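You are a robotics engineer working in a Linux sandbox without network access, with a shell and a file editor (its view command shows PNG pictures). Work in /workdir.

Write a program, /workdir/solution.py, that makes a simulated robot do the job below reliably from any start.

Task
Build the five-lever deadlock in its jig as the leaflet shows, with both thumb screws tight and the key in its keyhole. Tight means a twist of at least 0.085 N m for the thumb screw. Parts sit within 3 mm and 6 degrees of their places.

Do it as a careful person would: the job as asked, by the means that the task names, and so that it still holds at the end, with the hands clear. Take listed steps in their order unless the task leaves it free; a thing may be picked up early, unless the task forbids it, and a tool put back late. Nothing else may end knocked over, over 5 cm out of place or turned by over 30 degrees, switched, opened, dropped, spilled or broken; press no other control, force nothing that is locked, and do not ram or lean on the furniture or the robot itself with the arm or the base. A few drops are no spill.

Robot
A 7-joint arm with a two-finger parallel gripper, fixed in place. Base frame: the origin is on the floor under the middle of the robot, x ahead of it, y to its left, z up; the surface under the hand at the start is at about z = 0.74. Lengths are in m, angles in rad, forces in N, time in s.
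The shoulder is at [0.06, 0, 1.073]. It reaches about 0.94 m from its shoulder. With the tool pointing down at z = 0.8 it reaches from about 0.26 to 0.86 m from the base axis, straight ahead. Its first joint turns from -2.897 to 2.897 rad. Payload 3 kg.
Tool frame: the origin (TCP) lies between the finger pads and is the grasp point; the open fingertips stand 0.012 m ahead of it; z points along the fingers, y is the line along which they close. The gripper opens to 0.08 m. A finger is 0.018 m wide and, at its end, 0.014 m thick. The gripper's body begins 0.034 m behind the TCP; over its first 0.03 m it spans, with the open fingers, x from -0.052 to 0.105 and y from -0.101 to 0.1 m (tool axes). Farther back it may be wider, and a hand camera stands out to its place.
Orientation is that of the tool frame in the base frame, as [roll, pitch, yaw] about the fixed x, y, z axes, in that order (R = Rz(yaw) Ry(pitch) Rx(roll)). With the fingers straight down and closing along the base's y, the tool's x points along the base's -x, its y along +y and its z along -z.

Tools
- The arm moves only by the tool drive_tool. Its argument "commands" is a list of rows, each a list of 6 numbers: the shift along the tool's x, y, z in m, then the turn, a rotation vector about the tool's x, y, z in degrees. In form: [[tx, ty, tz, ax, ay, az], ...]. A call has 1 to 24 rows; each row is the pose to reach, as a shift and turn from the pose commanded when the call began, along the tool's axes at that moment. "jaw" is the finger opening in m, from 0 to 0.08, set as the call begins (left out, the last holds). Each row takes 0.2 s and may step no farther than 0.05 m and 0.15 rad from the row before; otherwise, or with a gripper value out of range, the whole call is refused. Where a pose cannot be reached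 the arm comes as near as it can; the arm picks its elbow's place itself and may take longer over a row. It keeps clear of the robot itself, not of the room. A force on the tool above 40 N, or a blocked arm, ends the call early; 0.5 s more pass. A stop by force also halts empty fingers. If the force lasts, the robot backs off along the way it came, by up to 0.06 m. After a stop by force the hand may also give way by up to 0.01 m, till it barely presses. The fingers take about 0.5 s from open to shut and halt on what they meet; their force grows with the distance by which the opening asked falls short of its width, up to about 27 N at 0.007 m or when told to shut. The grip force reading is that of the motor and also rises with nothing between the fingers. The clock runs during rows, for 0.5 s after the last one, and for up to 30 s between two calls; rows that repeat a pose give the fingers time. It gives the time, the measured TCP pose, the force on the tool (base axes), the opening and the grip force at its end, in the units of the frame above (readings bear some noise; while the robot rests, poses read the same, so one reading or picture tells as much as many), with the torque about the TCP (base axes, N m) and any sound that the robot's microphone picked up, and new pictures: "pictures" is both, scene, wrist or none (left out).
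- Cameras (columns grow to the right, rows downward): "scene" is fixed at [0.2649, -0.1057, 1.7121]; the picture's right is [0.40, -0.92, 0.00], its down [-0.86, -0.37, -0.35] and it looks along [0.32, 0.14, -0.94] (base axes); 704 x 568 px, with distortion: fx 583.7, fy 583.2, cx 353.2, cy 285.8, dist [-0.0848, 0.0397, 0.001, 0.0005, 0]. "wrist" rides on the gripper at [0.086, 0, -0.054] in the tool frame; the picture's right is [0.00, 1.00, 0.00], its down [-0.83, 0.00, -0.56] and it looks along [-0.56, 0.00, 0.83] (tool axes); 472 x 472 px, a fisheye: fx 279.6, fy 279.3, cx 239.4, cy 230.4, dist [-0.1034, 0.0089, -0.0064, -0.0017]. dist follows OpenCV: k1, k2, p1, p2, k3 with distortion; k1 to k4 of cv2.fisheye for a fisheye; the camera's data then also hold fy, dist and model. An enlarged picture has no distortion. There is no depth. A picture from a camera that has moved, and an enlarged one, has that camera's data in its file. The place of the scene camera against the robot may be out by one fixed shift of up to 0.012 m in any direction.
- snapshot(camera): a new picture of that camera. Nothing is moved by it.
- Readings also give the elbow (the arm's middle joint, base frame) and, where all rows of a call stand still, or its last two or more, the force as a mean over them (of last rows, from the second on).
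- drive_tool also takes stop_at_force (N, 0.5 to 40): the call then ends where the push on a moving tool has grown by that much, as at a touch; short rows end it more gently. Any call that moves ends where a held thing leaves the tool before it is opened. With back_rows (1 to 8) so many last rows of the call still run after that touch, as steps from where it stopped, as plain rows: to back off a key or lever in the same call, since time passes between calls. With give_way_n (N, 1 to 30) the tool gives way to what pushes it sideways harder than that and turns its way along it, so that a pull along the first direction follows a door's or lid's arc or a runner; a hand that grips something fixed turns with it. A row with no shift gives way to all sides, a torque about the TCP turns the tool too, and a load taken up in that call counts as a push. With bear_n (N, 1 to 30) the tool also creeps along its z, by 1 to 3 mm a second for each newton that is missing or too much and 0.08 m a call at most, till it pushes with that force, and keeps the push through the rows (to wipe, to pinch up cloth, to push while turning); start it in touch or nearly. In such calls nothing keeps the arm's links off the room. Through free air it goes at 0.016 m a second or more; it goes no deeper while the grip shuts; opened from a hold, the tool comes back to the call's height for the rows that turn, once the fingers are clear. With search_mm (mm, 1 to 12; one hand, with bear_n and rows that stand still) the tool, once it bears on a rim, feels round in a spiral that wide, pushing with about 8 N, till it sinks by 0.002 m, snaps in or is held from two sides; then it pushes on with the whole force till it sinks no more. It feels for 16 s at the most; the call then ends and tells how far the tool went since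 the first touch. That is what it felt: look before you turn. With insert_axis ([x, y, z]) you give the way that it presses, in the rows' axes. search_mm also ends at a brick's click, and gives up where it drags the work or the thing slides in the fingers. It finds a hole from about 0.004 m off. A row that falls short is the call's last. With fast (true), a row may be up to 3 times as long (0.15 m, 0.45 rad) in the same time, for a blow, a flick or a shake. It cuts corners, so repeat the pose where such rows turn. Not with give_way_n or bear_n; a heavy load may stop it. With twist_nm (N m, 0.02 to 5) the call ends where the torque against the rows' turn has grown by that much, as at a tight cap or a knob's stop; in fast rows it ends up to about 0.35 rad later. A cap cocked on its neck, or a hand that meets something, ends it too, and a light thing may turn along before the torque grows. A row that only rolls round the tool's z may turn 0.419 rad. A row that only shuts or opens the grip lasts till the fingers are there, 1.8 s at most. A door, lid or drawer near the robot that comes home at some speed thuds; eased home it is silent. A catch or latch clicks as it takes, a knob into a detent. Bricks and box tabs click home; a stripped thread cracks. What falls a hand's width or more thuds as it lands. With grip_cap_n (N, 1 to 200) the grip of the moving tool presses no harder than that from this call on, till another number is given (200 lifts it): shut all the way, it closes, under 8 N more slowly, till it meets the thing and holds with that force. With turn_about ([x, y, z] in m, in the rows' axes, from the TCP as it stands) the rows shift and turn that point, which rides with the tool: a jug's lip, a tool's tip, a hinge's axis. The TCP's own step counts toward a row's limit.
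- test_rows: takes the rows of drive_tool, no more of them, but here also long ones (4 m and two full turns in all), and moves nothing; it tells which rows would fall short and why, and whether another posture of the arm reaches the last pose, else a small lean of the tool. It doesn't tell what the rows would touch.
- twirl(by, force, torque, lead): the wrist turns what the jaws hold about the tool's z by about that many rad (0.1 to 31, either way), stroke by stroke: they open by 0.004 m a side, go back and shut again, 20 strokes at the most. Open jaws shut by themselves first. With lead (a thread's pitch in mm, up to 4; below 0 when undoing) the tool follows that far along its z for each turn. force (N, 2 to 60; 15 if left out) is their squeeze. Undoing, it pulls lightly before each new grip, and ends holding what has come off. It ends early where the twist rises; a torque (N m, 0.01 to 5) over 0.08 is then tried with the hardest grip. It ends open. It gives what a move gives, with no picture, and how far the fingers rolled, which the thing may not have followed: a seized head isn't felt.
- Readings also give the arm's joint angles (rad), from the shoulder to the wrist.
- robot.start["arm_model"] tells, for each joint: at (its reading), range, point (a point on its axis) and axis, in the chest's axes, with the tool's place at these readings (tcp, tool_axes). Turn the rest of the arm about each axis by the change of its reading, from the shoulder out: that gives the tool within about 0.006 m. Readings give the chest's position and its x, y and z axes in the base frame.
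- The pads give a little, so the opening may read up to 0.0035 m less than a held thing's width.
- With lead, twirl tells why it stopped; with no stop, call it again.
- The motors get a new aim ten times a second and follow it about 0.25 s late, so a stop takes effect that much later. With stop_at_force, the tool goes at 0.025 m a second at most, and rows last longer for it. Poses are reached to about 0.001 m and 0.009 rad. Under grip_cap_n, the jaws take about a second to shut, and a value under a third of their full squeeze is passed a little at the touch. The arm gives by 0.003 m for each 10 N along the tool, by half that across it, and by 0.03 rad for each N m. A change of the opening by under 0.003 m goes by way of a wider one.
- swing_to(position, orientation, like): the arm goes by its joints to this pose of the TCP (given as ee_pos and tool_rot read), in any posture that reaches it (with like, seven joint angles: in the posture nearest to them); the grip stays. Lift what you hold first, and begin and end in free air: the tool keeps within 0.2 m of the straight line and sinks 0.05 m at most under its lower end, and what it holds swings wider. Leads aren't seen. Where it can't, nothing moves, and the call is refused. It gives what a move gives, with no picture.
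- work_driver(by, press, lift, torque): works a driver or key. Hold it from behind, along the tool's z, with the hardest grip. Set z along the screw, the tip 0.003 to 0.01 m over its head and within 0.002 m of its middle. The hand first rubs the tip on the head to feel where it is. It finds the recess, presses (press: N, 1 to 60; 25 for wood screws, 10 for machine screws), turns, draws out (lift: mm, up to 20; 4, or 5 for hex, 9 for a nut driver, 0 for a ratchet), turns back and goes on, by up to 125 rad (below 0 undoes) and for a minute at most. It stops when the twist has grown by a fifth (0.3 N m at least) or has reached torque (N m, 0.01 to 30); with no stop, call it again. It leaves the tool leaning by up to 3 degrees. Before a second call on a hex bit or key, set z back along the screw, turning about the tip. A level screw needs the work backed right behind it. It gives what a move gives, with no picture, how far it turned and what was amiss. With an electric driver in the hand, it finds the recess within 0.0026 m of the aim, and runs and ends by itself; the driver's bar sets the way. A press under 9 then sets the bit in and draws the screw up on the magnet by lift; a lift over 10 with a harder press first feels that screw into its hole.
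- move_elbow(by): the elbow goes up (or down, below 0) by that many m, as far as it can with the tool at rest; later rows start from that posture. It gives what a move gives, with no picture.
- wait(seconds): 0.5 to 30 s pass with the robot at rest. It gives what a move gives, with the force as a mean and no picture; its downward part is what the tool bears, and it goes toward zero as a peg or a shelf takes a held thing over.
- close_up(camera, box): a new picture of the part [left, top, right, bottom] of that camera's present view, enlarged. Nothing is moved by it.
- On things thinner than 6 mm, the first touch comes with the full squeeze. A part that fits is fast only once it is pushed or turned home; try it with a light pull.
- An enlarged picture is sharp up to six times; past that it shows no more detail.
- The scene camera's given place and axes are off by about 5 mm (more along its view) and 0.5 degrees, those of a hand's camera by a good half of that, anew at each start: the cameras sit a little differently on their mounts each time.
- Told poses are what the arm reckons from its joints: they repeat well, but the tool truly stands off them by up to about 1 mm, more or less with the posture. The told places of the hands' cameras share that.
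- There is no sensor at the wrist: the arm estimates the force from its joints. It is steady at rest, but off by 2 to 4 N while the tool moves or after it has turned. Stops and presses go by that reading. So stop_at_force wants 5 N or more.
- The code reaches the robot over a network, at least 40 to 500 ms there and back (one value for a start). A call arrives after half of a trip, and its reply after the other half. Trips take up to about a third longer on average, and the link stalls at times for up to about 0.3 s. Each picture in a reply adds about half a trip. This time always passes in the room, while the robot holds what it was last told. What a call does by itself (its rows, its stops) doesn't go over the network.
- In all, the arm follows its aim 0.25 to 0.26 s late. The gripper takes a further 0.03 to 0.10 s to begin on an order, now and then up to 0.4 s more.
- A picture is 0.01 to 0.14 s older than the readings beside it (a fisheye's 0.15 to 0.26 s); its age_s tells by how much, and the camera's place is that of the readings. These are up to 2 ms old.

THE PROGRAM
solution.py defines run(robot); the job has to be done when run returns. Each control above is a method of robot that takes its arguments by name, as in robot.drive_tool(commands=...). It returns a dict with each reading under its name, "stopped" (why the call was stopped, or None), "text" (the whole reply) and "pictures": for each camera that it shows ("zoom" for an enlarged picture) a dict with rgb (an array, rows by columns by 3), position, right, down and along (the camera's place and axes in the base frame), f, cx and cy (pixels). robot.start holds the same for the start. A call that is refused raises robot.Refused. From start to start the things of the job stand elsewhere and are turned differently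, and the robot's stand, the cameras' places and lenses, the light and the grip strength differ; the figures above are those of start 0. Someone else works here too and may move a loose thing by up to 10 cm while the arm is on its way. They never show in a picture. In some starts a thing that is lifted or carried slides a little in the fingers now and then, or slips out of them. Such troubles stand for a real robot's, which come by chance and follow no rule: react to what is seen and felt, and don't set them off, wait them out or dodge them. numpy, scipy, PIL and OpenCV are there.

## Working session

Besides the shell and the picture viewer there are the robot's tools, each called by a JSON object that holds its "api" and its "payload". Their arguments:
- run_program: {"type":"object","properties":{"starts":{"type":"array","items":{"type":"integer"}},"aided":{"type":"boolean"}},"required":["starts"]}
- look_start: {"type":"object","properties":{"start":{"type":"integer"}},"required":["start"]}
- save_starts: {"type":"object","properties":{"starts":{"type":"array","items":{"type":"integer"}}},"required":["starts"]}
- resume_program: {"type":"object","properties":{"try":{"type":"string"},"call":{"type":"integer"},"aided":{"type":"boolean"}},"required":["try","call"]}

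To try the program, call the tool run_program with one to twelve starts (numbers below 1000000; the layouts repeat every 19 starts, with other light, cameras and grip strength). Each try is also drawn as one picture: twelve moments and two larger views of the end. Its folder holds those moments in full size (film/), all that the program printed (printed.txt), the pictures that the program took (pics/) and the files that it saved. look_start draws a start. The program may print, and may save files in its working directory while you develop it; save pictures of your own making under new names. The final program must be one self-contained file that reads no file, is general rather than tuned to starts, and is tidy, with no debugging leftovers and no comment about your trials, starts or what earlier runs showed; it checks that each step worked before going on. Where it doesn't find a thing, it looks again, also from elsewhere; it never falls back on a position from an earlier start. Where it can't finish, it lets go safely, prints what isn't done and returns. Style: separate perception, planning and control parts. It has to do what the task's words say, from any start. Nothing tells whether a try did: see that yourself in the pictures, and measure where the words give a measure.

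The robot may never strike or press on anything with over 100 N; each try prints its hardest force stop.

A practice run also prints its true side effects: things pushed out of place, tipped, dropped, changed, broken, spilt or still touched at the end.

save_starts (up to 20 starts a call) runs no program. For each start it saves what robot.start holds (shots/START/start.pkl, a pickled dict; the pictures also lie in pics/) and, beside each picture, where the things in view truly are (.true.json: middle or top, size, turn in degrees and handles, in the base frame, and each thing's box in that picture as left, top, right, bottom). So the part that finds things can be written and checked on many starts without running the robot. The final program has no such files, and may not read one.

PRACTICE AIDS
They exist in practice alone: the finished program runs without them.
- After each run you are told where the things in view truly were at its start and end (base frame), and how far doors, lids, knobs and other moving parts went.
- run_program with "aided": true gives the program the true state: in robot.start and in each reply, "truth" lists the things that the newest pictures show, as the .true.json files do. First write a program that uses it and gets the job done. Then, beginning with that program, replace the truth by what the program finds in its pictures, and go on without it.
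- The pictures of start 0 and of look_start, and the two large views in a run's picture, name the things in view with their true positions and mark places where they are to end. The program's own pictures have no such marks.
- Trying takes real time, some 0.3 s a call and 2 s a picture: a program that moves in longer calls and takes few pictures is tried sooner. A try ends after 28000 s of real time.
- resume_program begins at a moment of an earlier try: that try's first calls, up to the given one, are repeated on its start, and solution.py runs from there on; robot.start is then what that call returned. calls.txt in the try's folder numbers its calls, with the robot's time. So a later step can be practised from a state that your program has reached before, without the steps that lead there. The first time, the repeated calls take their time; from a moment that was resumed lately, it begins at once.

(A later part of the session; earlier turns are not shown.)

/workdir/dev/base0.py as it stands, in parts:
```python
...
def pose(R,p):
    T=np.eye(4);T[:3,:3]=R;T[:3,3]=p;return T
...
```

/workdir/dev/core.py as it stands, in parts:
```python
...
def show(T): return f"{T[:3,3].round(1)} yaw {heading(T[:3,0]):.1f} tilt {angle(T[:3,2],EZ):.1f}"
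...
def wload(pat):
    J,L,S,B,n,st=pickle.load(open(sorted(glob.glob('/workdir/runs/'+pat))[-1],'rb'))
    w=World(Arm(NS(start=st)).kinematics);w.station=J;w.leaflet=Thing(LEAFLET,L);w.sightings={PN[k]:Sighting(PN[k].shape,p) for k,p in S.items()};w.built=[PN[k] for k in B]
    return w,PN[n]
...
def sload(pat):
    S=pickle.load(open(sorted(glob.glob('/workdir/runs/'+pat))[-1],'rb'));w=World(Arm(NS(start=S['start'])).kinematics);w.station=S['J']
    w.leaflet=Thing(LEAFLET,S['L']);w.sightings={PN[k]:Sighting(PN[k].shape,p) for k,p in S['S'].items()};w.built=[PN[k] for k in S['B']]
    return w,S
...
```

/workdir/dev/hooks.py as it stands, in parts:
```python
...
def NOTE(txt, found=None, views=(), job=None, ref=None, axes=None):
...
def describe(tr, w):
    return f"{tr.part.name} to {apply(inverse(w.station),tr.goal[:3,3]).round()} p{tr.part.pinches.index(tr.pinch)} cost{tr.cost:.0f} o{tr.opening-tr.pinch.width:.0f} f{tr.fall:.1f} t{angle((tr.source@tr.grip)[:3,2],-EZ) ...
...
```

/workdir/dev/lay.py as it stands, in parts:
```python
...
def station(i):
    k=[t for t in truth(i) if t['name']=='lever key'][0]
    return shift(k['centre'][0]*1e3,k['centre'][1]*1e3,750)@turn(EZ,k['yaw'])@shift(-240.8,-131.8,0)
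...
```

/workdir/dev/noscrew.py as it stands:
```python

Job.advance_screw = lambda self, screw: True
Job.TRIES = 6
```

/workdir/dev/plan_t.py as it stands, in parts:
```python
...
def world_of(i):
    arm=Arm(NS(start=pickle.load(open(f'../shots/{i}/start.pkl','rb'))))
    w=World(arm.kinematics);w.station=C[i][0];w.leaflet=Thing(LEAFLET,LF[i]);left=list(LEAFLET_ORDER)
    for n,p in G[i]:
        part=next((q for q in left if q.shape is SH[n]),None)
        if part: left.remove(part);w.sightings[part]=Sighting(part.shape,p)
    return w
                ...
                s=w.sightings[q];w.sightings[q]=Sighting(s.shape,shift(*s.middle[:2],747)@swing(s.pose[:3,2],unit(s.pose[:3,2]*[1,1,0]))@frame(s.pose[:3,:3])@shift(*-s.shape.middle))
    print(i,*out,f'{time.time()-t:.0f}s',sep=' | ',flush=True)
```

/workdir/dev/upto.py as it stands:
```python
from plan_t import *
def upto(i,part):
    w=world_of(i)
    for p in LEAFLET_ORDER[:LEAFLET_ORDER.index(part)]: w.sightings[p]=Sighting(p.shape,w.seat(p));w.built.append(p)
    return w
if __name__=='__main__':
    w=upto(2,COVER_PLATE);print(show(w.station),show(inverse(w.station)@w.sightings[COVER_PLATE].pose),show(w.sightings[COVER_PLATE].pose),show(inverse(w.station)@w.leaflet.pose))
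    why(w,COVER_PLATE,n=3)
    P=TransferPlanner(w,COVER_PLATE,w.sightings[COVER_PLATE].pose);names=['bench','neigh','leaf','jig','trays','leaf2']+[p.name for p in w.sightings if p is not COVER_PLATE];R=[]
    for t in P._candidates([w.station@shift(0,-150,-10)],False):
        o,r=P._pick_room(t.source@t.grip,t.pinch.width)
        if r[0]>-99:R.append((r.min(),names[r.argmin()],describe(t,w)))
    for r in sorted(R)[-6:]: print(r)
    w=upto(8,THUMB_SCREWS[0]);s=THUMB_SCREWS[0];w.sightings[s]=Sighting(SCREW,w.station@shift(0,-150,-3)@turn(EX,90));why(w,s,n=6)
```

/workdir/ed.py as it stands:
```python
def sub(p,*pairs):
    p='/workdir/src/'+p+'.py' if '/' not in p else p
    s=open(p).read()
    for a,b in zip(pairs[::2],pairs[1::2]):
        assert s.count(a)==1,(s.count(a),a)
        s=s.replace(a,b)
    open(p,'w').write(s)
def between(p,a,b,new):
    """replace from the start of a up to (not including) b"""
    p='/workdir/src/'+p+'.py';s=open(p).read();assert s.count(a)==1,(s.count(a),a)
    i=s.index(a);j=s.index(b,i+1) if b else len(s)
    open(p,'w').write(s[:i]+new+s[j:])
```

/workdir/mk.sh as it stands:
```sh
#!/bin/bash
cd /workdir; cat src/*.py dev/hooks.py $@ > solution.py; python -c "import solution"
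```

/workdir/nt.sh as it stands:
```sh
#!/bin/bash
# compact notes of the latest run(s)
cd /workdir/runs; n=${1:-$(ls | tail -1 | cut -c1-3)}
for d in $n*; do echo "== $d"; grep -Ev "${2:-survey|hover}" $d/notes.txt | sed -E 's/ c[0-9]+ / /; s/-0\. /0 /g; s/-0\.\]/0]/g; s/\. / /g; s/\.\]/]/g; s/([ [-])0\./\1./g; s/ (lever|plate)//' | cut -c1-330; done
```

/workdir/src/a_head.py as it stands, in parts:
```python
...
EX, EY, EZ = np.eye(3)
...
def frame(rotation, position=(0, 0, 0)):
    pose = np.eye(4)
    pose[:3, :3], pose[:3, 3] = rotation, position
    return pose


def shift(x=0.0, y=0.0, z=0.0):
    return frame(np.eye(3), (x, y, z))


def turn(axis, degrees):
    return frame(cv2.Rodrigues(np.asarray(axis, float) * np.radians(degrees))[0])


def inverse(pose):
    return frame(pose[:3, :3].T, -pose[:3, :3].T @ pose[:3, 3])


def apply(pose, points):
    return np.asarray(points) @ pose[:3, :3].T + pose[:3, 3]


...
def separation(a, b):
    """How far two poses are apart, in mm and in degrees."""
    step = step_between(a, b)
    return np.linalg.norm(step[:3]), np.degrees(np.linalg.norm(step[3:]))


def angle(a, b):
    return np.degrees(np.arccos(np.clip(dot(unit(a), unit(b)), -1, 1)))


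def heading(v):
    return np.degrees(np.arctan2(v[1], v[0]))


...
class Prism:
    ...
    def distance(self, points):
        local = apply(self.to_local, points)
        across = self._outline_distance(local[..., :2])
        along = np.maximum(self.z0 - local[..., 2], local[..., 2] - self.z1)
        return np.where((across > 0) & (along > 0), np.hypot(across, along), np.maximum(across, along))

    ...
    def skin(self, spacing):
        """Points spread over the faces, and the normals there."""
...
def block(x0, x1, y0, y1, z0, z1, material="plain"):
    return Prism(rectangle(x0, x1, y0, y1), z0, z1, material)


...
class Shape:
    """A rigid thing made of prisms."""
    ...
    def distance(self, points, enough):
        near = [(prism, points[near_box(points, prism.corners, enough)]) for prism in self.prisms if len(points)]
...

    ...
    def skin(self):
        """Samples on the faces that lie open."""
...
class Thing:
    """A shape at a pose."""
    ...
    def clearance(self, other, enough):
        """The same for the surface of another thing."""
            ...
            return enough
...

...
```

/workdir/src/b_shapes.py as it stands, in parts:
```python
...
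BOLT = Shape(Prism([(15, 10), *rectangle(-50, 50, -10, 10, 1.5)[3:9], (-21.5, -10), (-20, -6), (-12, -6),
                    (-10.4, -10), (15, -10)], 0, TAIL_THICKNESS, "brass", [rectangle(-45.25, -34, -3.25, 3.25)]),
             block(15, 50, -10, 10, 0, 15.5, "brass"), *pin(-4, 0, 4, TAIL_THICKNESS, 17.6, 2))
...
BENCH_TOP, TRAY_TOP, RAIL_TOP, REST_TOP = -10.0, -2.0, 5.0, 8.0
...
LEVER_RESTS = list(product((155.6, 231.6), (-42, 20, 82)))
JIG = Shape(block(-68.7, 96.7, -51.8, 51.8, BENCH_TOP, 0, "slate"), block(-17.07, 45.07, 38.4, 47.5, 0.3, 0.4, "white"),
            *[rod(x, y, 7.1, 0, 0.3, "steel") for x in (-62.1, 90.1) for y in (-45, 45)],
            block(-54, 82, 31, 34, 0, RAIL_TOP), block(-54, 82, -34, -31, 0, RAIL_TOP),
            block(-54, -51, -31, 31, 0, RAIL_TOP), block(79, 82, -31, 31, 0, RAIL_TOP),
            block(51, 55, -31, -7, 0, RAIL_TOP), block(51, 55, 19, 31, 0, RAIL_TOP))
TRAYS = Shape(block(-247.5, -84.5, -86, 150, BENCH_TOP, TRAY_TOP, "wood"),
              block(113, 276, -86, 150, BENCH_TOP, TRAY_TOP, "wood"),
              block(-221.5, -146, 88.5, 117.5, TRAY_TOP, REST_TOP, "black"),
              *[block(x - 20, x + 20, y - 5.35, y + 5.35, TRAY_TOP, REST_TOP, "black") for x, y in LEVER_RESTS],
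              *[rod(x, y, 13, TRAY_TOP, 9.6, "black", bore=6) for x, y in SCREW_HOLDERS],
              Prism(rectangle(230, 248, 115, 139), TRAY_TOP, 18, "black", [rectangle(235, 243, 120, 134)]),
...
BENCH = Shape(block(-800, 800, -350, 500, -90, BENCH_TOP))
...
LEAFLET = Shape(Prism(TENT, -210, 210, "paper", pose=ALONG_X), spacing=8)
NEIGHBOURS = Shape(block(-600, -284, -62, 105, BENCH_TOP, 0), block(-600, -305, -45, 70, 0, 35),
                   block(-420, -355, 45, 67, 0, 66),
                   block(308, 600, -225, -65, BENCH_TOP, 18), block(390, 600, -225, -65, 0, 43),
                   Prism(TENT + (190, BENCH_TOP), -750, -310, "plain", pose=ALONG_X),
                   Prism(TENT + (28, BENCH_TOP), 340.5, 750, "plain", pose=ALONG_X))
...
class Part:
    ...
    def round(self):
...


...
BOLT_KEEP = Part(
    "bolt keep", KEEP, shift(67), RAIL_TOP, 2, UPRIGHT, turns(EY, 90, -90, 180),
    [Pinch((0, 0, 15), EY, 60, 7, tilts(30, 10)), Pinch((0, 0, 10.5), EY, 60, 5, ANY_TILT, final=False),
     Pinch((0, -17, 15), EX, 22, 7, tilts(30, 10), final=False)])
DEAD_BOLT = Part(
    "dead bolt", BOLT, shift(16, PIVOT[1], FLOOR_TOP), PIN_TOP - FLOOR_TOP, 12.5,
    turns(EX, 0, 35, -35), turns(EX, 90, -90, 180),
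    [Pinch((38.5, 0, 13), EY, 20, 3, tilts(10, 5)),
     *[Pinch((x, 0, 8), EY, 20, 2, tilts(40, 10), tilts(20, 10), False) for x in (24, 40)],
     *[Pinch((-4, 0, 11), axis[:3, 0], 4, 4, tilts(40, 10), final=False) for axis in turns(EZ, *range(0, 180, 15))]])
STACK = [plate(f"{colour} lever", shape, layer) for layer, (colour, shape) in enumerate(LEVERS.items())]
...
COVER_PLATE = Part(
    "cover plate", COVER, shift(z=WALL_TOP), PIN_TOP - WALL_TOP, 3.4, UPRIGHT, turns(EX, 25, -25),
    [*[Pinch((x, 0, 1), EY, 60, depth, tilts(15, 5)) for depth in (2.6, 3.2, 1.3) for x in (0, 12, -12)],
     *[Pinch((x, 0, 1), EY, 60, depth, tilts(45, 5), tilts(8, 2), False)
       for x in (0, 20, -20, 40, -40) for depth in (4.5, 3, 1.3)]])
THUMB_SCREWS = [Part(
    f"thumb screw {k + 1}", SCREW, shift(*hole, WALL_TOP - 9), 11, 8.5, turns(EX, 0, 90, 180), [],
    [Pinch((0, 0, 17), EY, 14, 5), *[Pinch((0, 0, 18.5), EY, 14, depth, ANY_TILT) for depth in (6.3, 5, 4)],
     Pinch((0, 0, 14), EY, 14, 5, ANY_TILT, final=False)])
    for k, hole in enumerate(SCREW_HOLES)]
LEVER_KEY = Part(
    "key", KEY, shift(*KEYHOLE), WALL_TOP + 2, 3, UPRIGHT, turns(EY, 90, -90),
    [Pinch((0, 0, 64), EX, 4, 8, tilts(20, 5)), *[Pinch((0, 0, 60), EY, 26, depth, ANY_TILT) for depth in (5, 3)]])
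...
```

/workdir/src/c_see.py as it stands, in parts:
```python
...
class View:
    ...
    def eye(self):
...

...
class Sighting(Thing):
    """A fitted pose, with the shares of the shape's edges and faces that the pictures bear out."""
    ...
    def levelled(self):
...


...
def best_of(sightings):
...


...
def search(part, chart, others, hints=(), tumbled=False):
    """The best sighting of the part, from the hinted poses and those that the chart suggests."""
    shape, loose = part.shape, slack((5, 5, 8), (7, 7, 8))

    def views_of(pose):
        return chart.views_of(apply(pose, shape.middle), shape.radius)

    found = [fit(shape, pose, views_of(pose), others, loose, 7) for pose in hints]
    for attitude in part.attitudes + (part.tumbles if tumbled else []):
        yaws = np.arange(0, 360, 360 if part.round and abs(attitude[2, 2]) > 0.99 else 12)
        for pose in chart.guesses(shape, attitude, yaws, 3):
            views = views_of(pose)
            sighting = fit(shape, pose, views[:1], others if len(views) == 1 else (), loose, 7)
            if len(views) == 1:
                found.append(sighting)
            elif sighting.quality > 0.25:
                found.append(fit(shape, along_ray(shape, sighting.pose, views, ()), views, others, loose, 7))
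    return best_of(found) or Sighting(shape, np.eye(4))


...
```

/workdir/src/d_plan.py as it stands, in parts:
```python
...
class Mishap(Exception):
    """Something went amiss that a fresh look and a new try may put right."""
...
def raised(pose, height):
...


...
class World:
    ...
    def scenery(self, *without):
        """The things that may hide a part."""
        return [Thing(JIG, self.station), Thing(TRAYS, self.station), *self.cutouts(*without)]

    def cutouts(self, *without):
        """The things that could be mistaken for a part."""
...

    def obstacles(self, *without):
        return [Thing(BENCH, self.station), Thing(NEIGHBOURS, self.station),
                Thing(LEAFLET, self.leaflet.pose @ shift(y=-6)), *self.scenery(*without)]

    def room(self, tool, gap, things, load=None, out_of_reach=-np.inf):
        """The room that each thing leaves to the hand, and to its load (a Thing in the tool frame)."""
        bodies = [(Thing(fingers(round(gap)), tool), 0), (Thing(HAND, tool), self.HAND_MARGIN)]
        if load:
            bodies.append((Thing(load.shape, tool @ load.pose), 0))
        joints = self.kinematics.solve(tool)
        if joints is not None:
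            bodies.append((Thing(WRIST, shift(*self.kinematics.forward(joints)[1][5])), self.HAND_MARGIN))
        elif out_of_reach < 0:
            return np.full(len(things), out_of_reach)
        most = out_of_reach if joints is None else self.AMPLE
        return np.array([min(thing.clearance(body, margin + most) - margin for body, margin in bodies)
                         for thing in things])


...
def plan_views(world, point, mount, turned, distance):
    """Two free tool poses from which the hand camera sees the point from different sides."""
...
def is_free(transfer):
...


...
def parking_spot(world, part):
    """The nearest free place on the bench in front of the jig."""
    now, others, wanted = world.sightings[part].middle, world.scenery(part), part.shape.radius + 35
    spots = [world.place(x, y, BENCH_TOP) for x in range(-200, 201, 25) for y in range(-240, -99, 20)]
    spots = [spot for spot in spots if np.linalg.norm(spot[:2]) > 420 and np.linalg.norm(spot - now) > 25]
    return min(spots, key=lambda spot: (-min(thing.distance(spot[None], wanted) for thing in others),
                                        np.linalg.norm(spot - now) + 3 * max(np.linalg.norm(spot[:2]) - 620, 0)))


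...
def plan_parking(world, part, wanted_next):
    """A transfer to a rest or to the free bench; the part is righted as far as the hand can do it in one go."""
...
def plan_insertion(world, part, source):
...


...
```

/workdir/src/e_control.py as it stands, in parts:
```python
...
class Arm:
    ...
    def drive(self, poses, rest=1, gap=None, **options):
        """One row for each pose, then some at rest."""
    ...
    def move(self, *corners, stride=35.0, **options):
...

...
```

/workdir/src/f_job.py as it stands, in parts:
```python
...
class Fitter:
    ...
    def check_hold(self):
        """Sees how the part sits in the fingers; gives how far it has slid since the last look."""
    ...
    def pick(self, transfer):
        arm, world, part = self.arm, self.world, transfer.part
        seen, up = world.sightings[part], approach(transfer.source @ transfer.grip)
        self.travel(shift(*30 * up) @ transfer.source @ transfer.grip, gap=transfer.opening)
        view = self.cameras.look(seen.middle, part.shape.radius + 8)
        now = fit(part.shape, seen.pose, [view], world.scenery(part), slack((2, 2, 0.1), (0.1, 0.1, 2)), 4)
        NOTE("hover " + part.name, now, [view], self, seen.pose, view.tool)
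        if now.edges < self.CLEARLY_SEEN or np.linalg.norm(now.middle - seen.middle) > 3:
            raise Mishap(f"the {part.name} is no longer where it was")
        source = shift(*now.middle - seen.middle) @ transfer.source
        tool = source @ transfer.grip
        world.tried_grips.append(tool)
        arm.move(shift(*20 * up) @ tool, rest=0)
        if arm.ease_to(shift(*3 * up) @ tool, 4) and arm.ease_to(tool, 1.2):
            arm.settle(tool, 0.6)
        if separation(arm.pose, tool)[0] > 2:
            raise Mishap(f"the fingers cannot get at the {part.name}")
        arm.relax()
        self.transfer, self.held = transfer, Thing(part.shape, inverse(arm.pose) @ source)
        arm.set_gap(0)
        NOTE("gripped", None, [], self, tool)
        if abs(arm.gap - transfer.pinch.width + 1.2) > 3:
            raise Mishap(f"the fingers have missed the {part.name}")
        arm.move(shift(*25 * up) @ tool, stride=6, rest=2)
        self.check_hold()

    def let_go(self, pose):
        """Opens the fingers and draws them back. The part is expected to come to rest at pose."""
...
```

```bash
cd /workdir; ./nt.sh 021
```

```text
== 021_start14
1 jig e0.70 f0.79 [1.3 -.4 -.2] y0.0 t0.0
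2 offset [-.3 -.3 .3] z 749.8
16 inspect dead bolt e0.57 f0.87 [16.6 18.2 -1.6] y-114.8 t2.5
18 gripped err[-.2 -.3 .3][.1 -.1 -.1] F[-.1 -2 2.7] gap 19.6
19 X 1 0 -> [.1 -.1 .1] -.2 F[-3.4 -2.8 -.5] M-.14 g19.6
20 X 2 0 -> [.1 -.3 .3] -.4 F[-6.8 -4.2 -1] M-.25 g19.6
21 X 3 0 -> [.2 -.3 .3] -.5 F[-7.1 -2.8 -.6] M-.12 g19.6
22 X 4 0 -> [.3 -.5 .2] -.5 F[-10.8 -5.7 -1.2] M-.17 g19.6
23 X 5 0 -> [.4 -.8 .4] -.5 F[-15.5 -7.5 -1.4] M-.22 g19.6
24 X 6 0 -> [.5 -.9 .6] -.7 F[-16.6 -7.4 -1.9] M-.3 g19.6
25 X 7 0 -> [.8 -.9 .8] -.8 F[-18.9 -6.8 -1.2] M-.33 g19.6
26 X 8 0 -> [1.1 -1 1.1] -.8 F[-20.1 -8.3 -.9] M-.24 g19.6
27 X 0 0 -> [1.5 -1.4 .1] -.7 F[2.7 -5.9 .6] M-.28 g19.6
28 in hand dead bolt e0.61 f0.95 d[-.2 -.6 -.6][-1.2 1 1]
29 X 0 1 -> [1.2 -2.5 -.1] .2 F[3.6 -5.8 .7] M-.35 g20.0
30 X 0 2 -> [.9 -3.1 .2] 1.0 F[.5 -8.6 -.6] M-.51 g20.4
31 X 0 3 -> [.8 -4.5 .2] 2.4 F[-1.3 -11.8 -1.6] M-.43 g20.6
32 X 0 4 -> [.7 -5.5 -.1] 3.3 F[.3 -11.6 1.4] M-.45 g21.2
33 X 0 5 -> [.5 -6.5 .3] 4.3 F[-2.3 -17.2 0] M-.52 g21.6
34 X 0 6 -> [.5 -7.4 .6] 5.2 F[-2.3 -19.6 .6] M-.45 g21.8
35 X 0 7 -> [.4 -8.6 .6] 6.4 F[-1.2 -19.6 1.2] M-.48 g22.4
36 X 0 8 -> [.3 -9.4 .9] 7.3 F[-5.2 -22.4 .6] M-.49 g22.6
37 X 0 0 -> [.5 -1.9 .6] -.5 F[1.2 -5.8 1.9] M-.51 g19.8
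38 in hand dead bolt e0.62 f0.95 d[.9 -.5 .3][-.6 .2 .8]
39 X 0 -1 -> [.6 -1.1 0] -1.5 F[1.1 -3.6 0] M-.37 g19.8
40 X 0 -2 -> [.7 -.3 .1] -2.4 F[.2 -2.2 -.4] M-.21 g19.6
41 X 0 -3 -> [.6 .3 0] -2.9 F[2.7 .3 .6] M-.02 g19.6
42 X 0 -4 -> [.6 .9 -.1] -3.8 F[1.4 1.2 1.7] M0.14 g19.6
43 X 0 -5 -> [.4 1.5 -.3] -4.4 F[0 1.4 .9] M0.31 g19.6
44 X 0 -6 -> [.3 2.2 -.1] -5.3 F[4.4 7.2 1.7] M0.39 g19.8
45 X 0 -7 -> [.3 3.3 -.6] -6.5 F[4.3 7.5 3.2] M0.5 g20.2
46 X 0 -8 -> [.3 3.7 -.8] -7.3 F[3.9 7.7 1.9] M0.51 g20.4
47 X 0 0 -> [-.8 -2.3 -.8] -1.0 F[-3.1 -6.5 .1] M-.44 g20.4
48 in hand dead bolt e0.66 f0.95 d[1.5 -.2 -1][-.5 -.1 .6]
49 X 3 4 -> [-.1 -6.2 -.1] 3.0 F[-11 -16.6 -.4] M-.51 g21.6
50 X 3 -4 -> [1.4 .5 .4] -4.0 F[-5.1 -1.1 -.6] M0.09 g19.6
51 X 3 4 -> [2.3 -6.7 .6] 3.2 F[-6.4 -14.8 .4] M-.34 g21.6
52 X 3 -4 -> [2.9 .2 0] -4.0 F[2 1.6 3.1] M0.08 g19.6
53 X 3 4 -> [2.9 -6.8 .3] 3.5 F[-3.3 -15.1 1.7] M-.4 g21.6
54 X 3 -4 -> [2.9 .4 -.1] -4.0 F[-.7 -1.8 1.4] M0.05 g19.6
55 X 3 4 -> [2.9 -6.7 .3] 3.3 F[-5.5 -14.9 -.3] M-.13 g21.6
56 X 3 -4 -> [3 .4 -.1] -4.1 F[1.8 1.4 1.6] M-.16 g19.6
57 X 3 4 -> [3 -6.6 .3] 3.2 F[-3.4 -15.3 .5] M-.33 g21.6
58 X 3 -4 -> [2.9 .3 .1] -3.9 F[0 -.2 2.2] M0.03 g19.6
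59 X 0 0 -> [2.5 -2.8 -.4] -.8 F[5.4 -7.3 4.2] M-.45 g20.4
60 in hand dead bolt e0.63 f0.94 d[-2.2 -.6 -.3][-.2 -.2 .7]
== 021_start18
1 jig e0.75 f0.89 [.6 0 .1] y-.0 t0.0
2 offset [0 -.3 -.1] z 750.3
16 inspect dead bolt e0.66 f0.98 [52.9 64.1 -.6] y117.5 t2.2
18 gripped err[0 .5 .4][.3 -.2 -.6] F[.9 3.5 -.5] gap 19.5
19 X 1 0 -> [.2 -.2 0] -.1 F[-3.6 -.6 -.4] M-.16 g19.5
20 X 2 0 -> [.2 -.5 -.3] -.2 F[-6.7 .1 1.5] M-.21 g19.5
21 X 3 0 -> [.2 -.6 -.1] -.2 F[-10.3 1.4 2.1] M-.28 g19.5
22 X 4 0 -> [.3 -.5 -.1] -.3 F[-11.5 .9 1.9] M-.12 g19.5
23 X 5 0 -> [.3 -.5 0] -.3 F[-16 3.9 4.2] M-.2 g19.5
24 X 6 0 -> [.4 -.7 0] -.3 F[-18.1 3.9 4.4] M-.2 g19.5
25 X 7 0 -> [.3 -.7 .2] -.3 F[-19.7 3.8 5.6] M-.19 g19.5
26 X 8 0 -> [.4 -.7 .2] -.3 F[-21.9 3.8 6.1] M-.17 g19.5
27 X 0 0 -> [.3 -.7 .3] -.3 F[1.8 0 0] M-.22 g19.5
28 in hand dead bolt e0.61 f0.97 d[0 .1 -.5][-.6 -1.4 .1]
29 X 0 1 -> [.4 -1.2 0] .2 F[-.6 -2.6 -.6] M-.47 g19.5
30 X 0 2 -> [.4 -1.6 -.1] .7 F[-.2 -4.7 -.8] M-.71 g19.5
31 X 0 3 -> [.3 -2.2 -.3] 1.5 F[3 -7 -1.2] M-.86 g19.9
32 X 0 4 -> [.2 -3.1 -.5] 2.4 F[2.5 -8.4 -.7] M-.86 g19.9
33 X 0 5 -> [.2 -4.1 -.7] 3.5 F[3.5 -10.2 .3] M-.86 g20.3
34 X 0 6 -> [-.1 -5.1 -.2] 4.4 F[5.1 -12.7 .7] M-.88 g20.3
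35 X 0 7 -> [0 -5.7 -.3] 5.2 F[3.6 -15.8 -.7] M-.84 g20.7
36 X 0 8 -> [.1 -6.5 -.6] 6.1 F[5.3 -17.8 -1.1] M-.78 g20.7
37 X 0 0 -> [-.2 .1 -.1] 1.2 F[-4.3 6.1 1.1] M0.55 g19.5
38 in hand dead bolt e0.62 f0.97 d[-.5 -.5 -.2][-.5 .1 -.7]
39 X 0 -1 -> [-.1 .3 -.1] .7 F[-2.9 8.7 2] M0.67 g19.5
40 X 0 -2 -> [-.2 1.5 -.3] -.5 F[-4.1 8.9 2.7] M0.56 g19.9
41 X 0 -3 -> [0 2.1 -.2] -1.0 F[-5.9 10.6 3.6] M0.8 g19.9
42 X 0 -4 -> [.2 3.2 .1] -2.1 F[-5.6 13.1 3.1] M0.8 g19.9
43 X 0 -5 -> [.2 3.8 0] -2.8 F[-7.1 15.1 3.3] M0.73 g20.3
44 X 0 -6 -> [.3 4.6 .2] -3.7 F[-5.6 16.9 3.3] M0.7 g20.3
45 X 0 -7 -> [1 5.7 .1] -4.9 F[-6.3 16.7 4.1] M0.72 g20.7
46 X 0 -8 -> [1 6.5 .2] -5.9 F[-4.7 19.3 4.2] M0.89 g20.7
47 X 0 0 -> [.9 -.7 -.3] -.6 F[.9 1.1 0] M-.3 g19.5
48 in hand dead bolt e0.61 f0.97 d[.5 .6 .1][-.5 .4 .6]
49 X 3 4 -> [.5 -3.9 .3] 2.1 F[-6 -6.9 2] M-.8 g19.9
50 X 3 -4 -> [1 1.5 .5] -2.3 F[-10.8 10.1 5.8] M0.68 g19.9
51 X 3 4 -> [.9 -4.4 .4] 2.2 F[-2.7 -8.6 -.3] M-.85 g19.9
52 X 3 -4 -> [1.6 1.5 .6] -2.2 F[-8.9 11.7 6.6] M0.62 g19.9
53 X 3 4 -> [1.5 -4.1 .2] 2.2 F[-2.1 -9.4 -.1] M-.96 g19.9
54 X 3 -4 -> [2.2 1.9 .6] -2.3 F[-7.2 10.5 4.6] M0.77 g19.9
55 X 3 4 -> [1.9 -4.1 -.1] 2.3 F[-.8 -9.1 .6] M-.9 g19.9
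56 X 3 -4 -> [2.9 1.6 .6] -2.0 F[-5.2 11.9 5.5] M0.67 g19.5
57 X 3 4 -> [2.5 -4 .1] 2.2 F[.1 -9.5 .6] M-.81 g19.9
58 X 3 -4 -> [3 1.9 .8] -2.1 F[-6.4 9.5 5.1] M0.78 g19.9
59 X 0 0 -> [2.8 -.7 .3] -.3 F[5.9 -1 -.8] M-.26 g19.5
60 in hand dead bolt e0.61 f0.97 d[2 -.1 .3][-.3 0 0]
```

```bash
cd /workdir && python - <<'X'
from ed import *
sub('c_see', '''    return best_of(found) or Sighting(shape, np.eye(4))
''', '''    grounded = [sighting for sighting in found if any(other.clearance(sighting, 5) < 5 for other in others)]
    return best_of(grounded) or best_of(found) or Sighting(shape, np.eye(4))
''', '''"""The best sighting of the part, from the hinted poses and those that the chart suggests."""''',
'''"""The best sighting that does not hang in the air, from the hinted poses and those that the chart suggests."""''')
sub('d_plan', '''        return [Thing(JIG, self.station), Thing(TRAYS, self.station), *self.cutouts(*without)]''',
'''        return [*[Thing(shape, self.station) for shape in (BENCH, JIG, TRAYS)], *self.cutouts(*without)]''',
'"""The things that may hide a part."""', '"""The things that may bear or hide a part."""',
'''        return [Thing(BENCH, self.station), Thing(NEIGHBOURS, self.station),
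                Thing(LEAFLET, self.leaflet.pose @ shift(y=-6)), *self.scenery(*without)]''',
'''        return [Thing(NEIGHBOURS, self.station), Thing(LEAFLET, self.leaflet.pose @ shift(y=-6)),
                *self.scenery(*without)]''',
'now, others, wanted = world.sightings[part].middle, world.scenery(part), part.shape.radius + 35',
'now, wanted = world.sightings[part].middle, part.shape.radius + 35\n    others = [thing for thing in world.scenery(part) if thing.shape is not BENCH]',
'''    def room(self, tool, gap''', '''    def snag(self, thing):
        """Where the thing passes under a rail of the jig; None if it does not."""
        points = apply(inverse(self.station) @ thing.pose, thing.shape.skin.point)
        low = points[points[:, 2] < RAIL_TOP / 2 - 1] * (1, 1, 0)
        caught = np.any([rail.distance(low + EZ * RAIL_TOP / 2) < -0.7 for rail in RAILS], axis=0)
        return apply(self.station, low[caught].mean(0)) if caught.sum() > 1 else None

    def room(self, tool, gap''')
sub('b_shapes', '''JIG = Shape(block(-68.7''', '''RAILS = [block(*bounds, 0, RAIL_TOP) for bounds in ((-54, 82, 31, 34), (-54, 82, -34, -31), (-54, -51, -31, 31),
                                                    (79, 82, -31, 31), (51, 55, -31, -7), (51, 55, 19, 31))]
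JIG = Shape(block(-68.7''', ''' for y in (-45, 45)],
            block(-54, 82, 31, 34, 0, RAIL_TOP), block(-54, 82, -34, -31, 0, RAIL_TOP),
            block(-54, -51, -31, 31, 0, RAIL_TOP), block(79, 82, -31, 31, 0, RAIL_TOP),
            block(51, 55, -31, -7, 0, RAIL_TOP), block(51, 55, 19, 31, 0, RAIL_TOP))''', ''' for y in (-45, 45)], *RAILS)''')
sub('f_job', '''        arm.move(shift(*25 * up) @ tool, stride=6, rest=2)
        self.check_hold()
''', '''        if part is DEAD_BOLT and world.snag(seen) is not None:
            self.work_loose(world.snag(seen))
        arm.move(shift(*25 * up) @ arm.aim, stride=6, rest=2)
        self.check_hold()

    def work_loose(self, snag):
        """Waggles the bolt, whose tail is caught at snag, under a moderate pull outward and upward."""
        arm = self.arm
        for _ in range(25):
            bolt = arm.pose @ self.held.pose
            pivot = frame(bolt[:3, :3], snag)
            ways = [pivot @ shift(5) @ turn(EZ, 8 * np.sin(phase)) @ turn(EY, -4) @ inverse(pivot) @ arm.pose
                    for phase in np.linspace(0, 6 * np.pi, 19)]
            arm.drive(ways)
            lag = ways[-1][2, 3] - arm.pose[2, 3]
            NOTE(f"waggle {(inverse(self.world.station) @ bolt)[:3, 3]} y{heading((inverse(self.world.station) @ bolt)[:3, 0]):.0f} p{90 - angle(bolt[:3, 0], EZ):.1f}", None, [], self, ways[-1])
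            arm.aim = ways[-1]
            arm.drive([arm.pose])
            self.check_hold()
            if lag < 1.5 and self.world.snag(Thing(BOLT, arm.pose @ self.held.pose)) is None:
                return
            if separation(inverse(self.held.pose), self.transfer.grip)[0] > 5:
                break
        self.let_go(arm.pose @ self.held.pose)
        raise Mishap("the dead bolt is still caught")
''')
X
./mk.sh dev/noscrew.py; cd dev; cat > t.py <<'X'
from upto import *
def play(w,part):
    for k in range(5):
        t=time.time();tr=plan_insertion(w,part,w.sightings[part].pose)
        if is_free(tr): print('   INS',describe(tr,w),f'{time.time()-t:.0f}s');return
        tr=plan_parking(w,part,True)
        if not tr: print('   FAIL',f'{time.time()-t:.0f}s');return
        g=Sighting(part.shape,tr.goal);print('   PARK',describe(tr,w),f'tilt {g.tilt:.0f} {time.time()-t:.0f}s',flush=True)
        if 5<g.tilt<85:
            g=g.levelled();g=Sighting(g.shape,raised(g.pose,w.station[2,3]-10-g.bottom))
        w.sightings[part]=g
def put(w,part,x,y,z,att):
    p=w.station@shift(x,y)@att@shift(*-part.shape.middle);w.sightings[part]=Sighting(part.shape,raised(p,w.station[2,3]+z-Thing(part.shape,p).bottom));print(part.name,x,y,round(w.sightings[part].tilt));play(w,part)
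if sys.argv[1]=='a':
    w,p=wload('020_start1/w*');play(w,p)
    put(upto(3,STACK[0]),STACK[0],60,-100,-10,turn(EZ,40)@turn(EX,180))
    put(upto(3,LEVER_KEY),LEVER_KEY,60,100,-10,turn(EZ,40)@turn(EY,90))
    for i in (2,8):
        w,S=sload(f'020_start{i}/s02*');print([show(t) for t in plan_views(w,w.sightings[DEAD_BOLT].middle,S['cam'][0],0,175)],len(plan_views(w,w.sightings[COVER_PLATE].middle,S['cam'][0],0,175)))
    print([i for i in range(19) for w in [world_of(i)] if w.snag(w.sightings[DEAD_BOLT]) is not None])
else:
    put(upto(3,DEAD_BOLT),DEAD_BOLT,0,-100,-10,turn(EZ,10)@turn(EX,90))
    put(upto(3,BOLT_KEEP),BOLT_KEEP,0,100,-10,turn(EZ,10)@turn(EY,90))
    put(upto(3,BOLT_KEEP),BOLT_KEEP,0,100,-10,turn(EZ,10)@turn(EY,180))
    put(upto(3,THUMB_SCREWS[0]),THUMB_SCREWS[0],0,100,-10,turn(EZ,10)@turn(EY,90))
    w,p=wload('020_start17/w*');play(w,p)
X
python t.py a > p0.txt 2>&1 & python t.py b; wait; cat p0.txt
```

```text
dead bolt 0 -100 90
   FAIL 0s
bolt keep 0 100 90
   PARK bolt keep to [  24. -122.   -8.] p1 cost27 o5 f11.4 t25/53 y100/145  tilt 12 1s
   INS bolt keep to [67.  0. -0.] p0 cost3 o14 f0.0 t0/0 y-35/-90  0s
bolt keep 0 100 180
   FAIL 1s
thumb screw 1 0 100 90
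   PARK thumb screw 1 to [ -9. -94.  -3.] p1 cost8 o14 f0.7 t0/0 y100/55  tilt 90 27s
   INS thumb screw 1 to [-41.  22.  12.] p1 cost21 o14 f7.8 t25/65 y55/30  3s
   PARK dead bolt to [ -25. -160.  -10.] p11 cost10 o14 f0.0 t16/10 y-47/-3  tilt 0 2s
   INS dead bolt to [16.  6.  2.] p0 cost9 o14 f12.3 t5/5 y-33/-90  0s
   PARK black lever to [211. -42.  10.] p7 cost21 o14 f0.0 t1/0 y8/0  tilt 180 5s
   PARK black lever to [211.  20.  10.] p13 cost10 o14 f0.0 t20/20 y90/90  tilt 180 5s
   PARK black lever to [211. -42.  10.] p13 cost10 o14 f0.0 t20/20 y90/90  tilt 180 6s
   PARK black lever to [211.  20.  10.] p13 cost10 o14 f0.0 t20/20 y90/90  tilt 180 5s
   PARK black lever to [211. -42.  10.] p13 cost10 o14 f0.0 t20/20 y90/90  tilt 180 7s
red lever 60 -100 180
   PARK red lever to [211.  20.  10.] p7 cost20 o14 f0.0 t0/0 y40/0  tilt 180 6s
   PARK red lever to [ 199. -158.   40.] p13 cost28 o14 f3.0 t20/70 y-90/-45  tilt 90 6s
   PARK red lever to [ 212. -145.   15.] p13 cost12 o14 f0.0 t20/40 y-45/-45  tilt 30 2s
   INS red lever to [-26.   6.   6.] p2 cost16 o14 f17.0 t0/0 y-45/90  1s
key 60 100 90
   PARK key to [  22. -163.   -6.] p1 cost7 o14 f2.5 t2/5 y-50/-50  tilt 90 9s
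   INS key to [  0. -17.  -0.] p1 cost16 o14 f0.0 t17/70 y130/90  1s
['[456.  767.1 861.2] yaw 178.8 tilt 162.0', '[491.5 725.9 868.2] yaw -88.6 tilt 162.0'] 2
['[404.6 779.6 863.4] yaw 178.8 tilt 162.0', '[442.6 736.7 872.6] yaw -88.7 tilt 162.0'] 2
[14, 18]
```

```bash
cd /workdir && ls && ls dev src runs && wc -l src/*.py && cat mk.sh rs.sh nt.sh && cat dev/hooks.py dev/noscrew.py
```

```text
data
dev
ed.py
mk.sh
mont.py
nt.sh
pics
rs.sh
runs
shots
solution.py
src
start0
dev:
_rs.py
base0.py
cal.pkl
cal0.py
col.pkl
col.py
core.py
core1.py
dX0.npy
dX1.npy
fit1.py
fit2.py
fit3.py
fit4.py
gt.pkl
hooks.py
lay.py
leaf.pkl
meas.py
noscrew.py
p0.txt
p1.txt
p2.txt
plan_t.py
q.py
show.py
t.py
upto.py
x1.py
x2.py
x2cal.pkl
x3.py
x4.py

runs:
002_start0
003_start0
004_start0
005_start0
006_start3
007_start0
007_start1
007_start2
007_start3
007_start4
007_start5
007_start6
007_start7
007_start8
007_start9
008_start10
008_start11
008_start12
008_start13
008_start14
008_start15
008_start16
008_start17
008_start18
009_start3
010_start3
011_start3
011_start8
012_start3
013_start3
014_start22
015_start22
015_start3
015_start4
015_start6
016_start22
017_start22
018_start22
019_start0
019_start1
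019_start4
020_start1
020_start12
020_start14
020_start16
020_start17
020_start2
020_start4
020_start5
020_start6
020_start7
020_start8
020_start9
021_start14
021_start18

src:
a_head.py
b_shapes.py
c_see.py
d_plan.py
e_control.py
f_job.py
  369 src/a_head.py
  207 src/b_shapes.py
  421 src/c_see.py
  440 src/d_plan.py
  148 src/e_control.py
  427 src/f_job.py
 2012 total
#!/bin/bash
cd /workdir; cat src/*.py dev/hooks.py $@ > solution.py; python -c "import solution"
#!/bin/bash
# ./rs.sh RUNDIRGLOB partIndex [extra.py]: build a solution that resumes at that part
cd /workdir; f=$(ls runs/$1/s$2_*.pkl); echo $f
python - $f > dev/_rs.py <<'X'
import sys,base64
print(f"""
import base64
_S = pickle.loads(base64.b64decode({base64.b64encode(open(sys.argv[1],'rb').read())!r}))
_init2 = Job.__init__
def _i2(self, robot):
    now = robot.start
    robot.start = dict(_S['start'], pictures={{k: dict(v, rgb=np.zeros(v['rgb'], 'u1')) for k, v in _S['lens'].items()}})
    _init2(self, robot); w, c, a = self.world, self.cameras, self.arm; PN = {{p.name: p for p in LEAFLET_ORDER}}
    a._note(now if 'ee_pos' in now else robot.wait(seconds=.5)); a.aim = _S['arm'][1] if separation(_S['arm'][1], a.pose)[0] < 2 else a.pose
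    c.mount, _, c.bench_colour = _S['cam']
    w.station, w.leaflet = _S['J'], Thing(LEAFLET, _S['L']); w.built = [PN[k] for k in _S['B']]; w.sightings = {{PN[k]: Sighting(PN[k].shape, p) for k, p in _S['S'].items()}}
Job.__init__ = _i2
def _b(self):
    for part in LEAFLET_ORDER[len(self.world.built):_UNTIL]: self.mount(part)
    self.scout.stand_back()
Job.build = _b; _UNTIL = 99
""")
X
./mk.sh dev/_rs.py $3
#!/bin/bash
# compact notes of the latest run(s)
cd /workdir/runs; n=${1:-$(ls | tail -1 | cut -c1-3)}
for d in $n*; do echo "== $d"; grep -Ev "${2:-survey|hover}" $d/notes.txt | sed -E 's/ c[0-9]+ / /; s/-0\. /0 /g; s/-0\.\]/0]/g; s/\. / /g; s/\.\]/]/g; s/([ [-])0\./\1./g; s/ (lever|plate)//' | cut -c1-330; done


# ---- dev hooks
import pickle, traceback, time
np.set_printoptions(precision=1, suppress=True, linewidth=200)
_N = [0]; _LOG = []
def overlay(v,things,k=1.0,txt='',others=(),gam=.75):
    im=cv2.resize((255*(np.clip(v.rgb[...,::-1],0,255)/255.)**gam).astype('u1'),None,fx=k,fy=k,interpolation=cv2.INTER_CUBIC if k>1 else cv2.INTER_AREA)
    for t in things:
        e=t.shape.edges_seen_from(apply(inverse(t.pose),v.eye),300)
        if not len(e): continue
        ok=v.shows(apply(t.pose,e.lifted),others)
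        for p,o in zip(v.project(apply(t.pose,e.point)),ok):
            if abs(p).max()<5e3: cv2.circle(im,tuple(np.round(((p+.5)*k-.5)*16).astype(int).tolist()),11,(0,255,0) if o else (0,0,255),-1,cv2.LINE_AA,4)
    cv2.putText(im,txt,(3,18),0,.7,(0,255,255),2);return im
def NOTE(txt, found=None, views=(), job=None, ref=None, axes=None):
    _N[0] += 1; job = job or _JOB[0]; arm = job.arm
    J = job.world.station if job.world.station is not None else np.eye(4)
    s = f"{_N[0]} c{len(_LOG)} {txt}"
    def rel(a, b, ax):
        d = step_between(a, b); return f"{d[:3] @ ax[:3,:3]}{np.degrees(d[3:]) @ ax[:3,:3]}"
    if found is not None:
        L = inverse(J) @ found.pose
        s += f" e{found.edges:.2f} f{found.faces:.2f} " + (f"{L[:3,3]} y{heading(L[:3,0]):.1f} t{found.tilt:.1f}" if ref is None else "d" + rel(ref, found.pose, axes))
    elif ref is not None:
        s += f" err{rel(ref, arm.pose, J)} F{arm.force @ J[:3,:3]} gap {arm.gap:.1f}"
    open('notes.txt', 'a').write(' '.join(s.split()).replace('[ ','[').replace(' ]',']') + '\n')
    for k, v in enumerate(views):
        cv2.imwrite(f'n{_N[0]:03d}_{k}.jpg', overlay(v, [found] if found is not None else [], 1, f"{_N[0]} {txt}"))
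class _Rec:
    def __init__(s, r): s._r = r; s.start = r.start; s.Refused = r.Refused; s.t = 0
    def __getattr__(s, n):
        f = getattr(s._r, n)
        def g(**kw):
            try: r = f(**kw)
            except s.Refused as e:
                _LOG.append((n, kw, str(e))); NOTE(f'REFUSED {n} {e}'); raise
            _LOG.append((n, kw, r)); s.t = r.get('time', s.t)
            if r.get('stopped') and 'asked for' not in r['stopped']: NOTE(f"STOPPED {n} {r['stopped'][:140 if n=='twirl' else 70]} F{r.get('contact_force')}")
            for k in r:
                if 'sound' in k or 'hear' in k: NOTE(f"SOUND {k} {r[k]}")
            return r
        return g
_JOB = [None]; _init = Job.__init__
def _i(self, robot): _JOB[0] = self; _init(self, robot)
Job.__init__ = _i
_run = run
def run(robot):
    r = _Rec(robot); t = time.process_time()
    try: _run(r)
    except Exception: print(traceback.format_exc()[-500:])
    print(f'sim {r.t:.0f} s, cpu {time.process_time()-t:.0f} s, {len(_LOG)} calls')
    pickle.dump((robot.start, _LOG), open('log.pkl', 'wb'))
_plan = Job.plan
def _p(self, part, *a):
    w = self.world
    pickle.dump((w.station, w.leaflet.pose, {p.name: s.pose for p, s in w.sightings.items()}, [p.name for p in w.built], part.name, {k: v for k, v in self.arm.robot.start.items() if k != 'pictures'}), open(f'w{_N[0]:03d}.pkl', 'wb'))
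    r = _plan(self, part, *a); tr = r[-1] if isinstance(r, tuple) else r
    NOTE(f"PLAN {describe(tr, w)}")
    return r
def describe(tr, w):
    return f"{tr.part.name} to {apply(inverse(w.station),tr.goal[:3,3]).round()} p{tr.part.pinches.index(tr.pinch)} cost{tr.cost:.0f} o{tr.opening-tr.pinch.width:.0f} f{tr.fall:.1f} t{angle((tr.source@tr.grip)[:3,2],-EZ):.0f}/{angle((tr.goal@tr.grip)[:3,2],-EZ):.0f} y{tool_yaw(tr.source@tr.grip)-w.facing:.0f}/{tool_yaw(tr.goal@tr.grip)-w.facing:.0f} {[b.name for b in tr.blockers] or ''}"
Job.plan = _p

_mount = Job.mount
def _m(self, part):
    w, c, a = self.world, self.cameras, self.arm
    lens = {k: {**v, 'rgb': v['rgb'].shape} for k, v in c.lenses.items()}
    pickle.dump(dict(J=w.station, L=w.leaflet.pose, S={p.name: s.pose for p, s in w.sightings.items()}, B=[p.name for p in w.built], cam=(c.mount, None, c.bench_colour), lens=lens, arm=(None, a.aim), start={k: v for k, v in a.robot.start.items() if k not in ('pictures', 'truth')}), open(f's{LEAFLET_ORDER.index(part):02d}_{len(_LOG)}.pkl', 'wb'))
    return _mount(self, part)
Job.mount = _m

Job.advance_screw = lambda self, screw: True
Job.TRIES = 6
```

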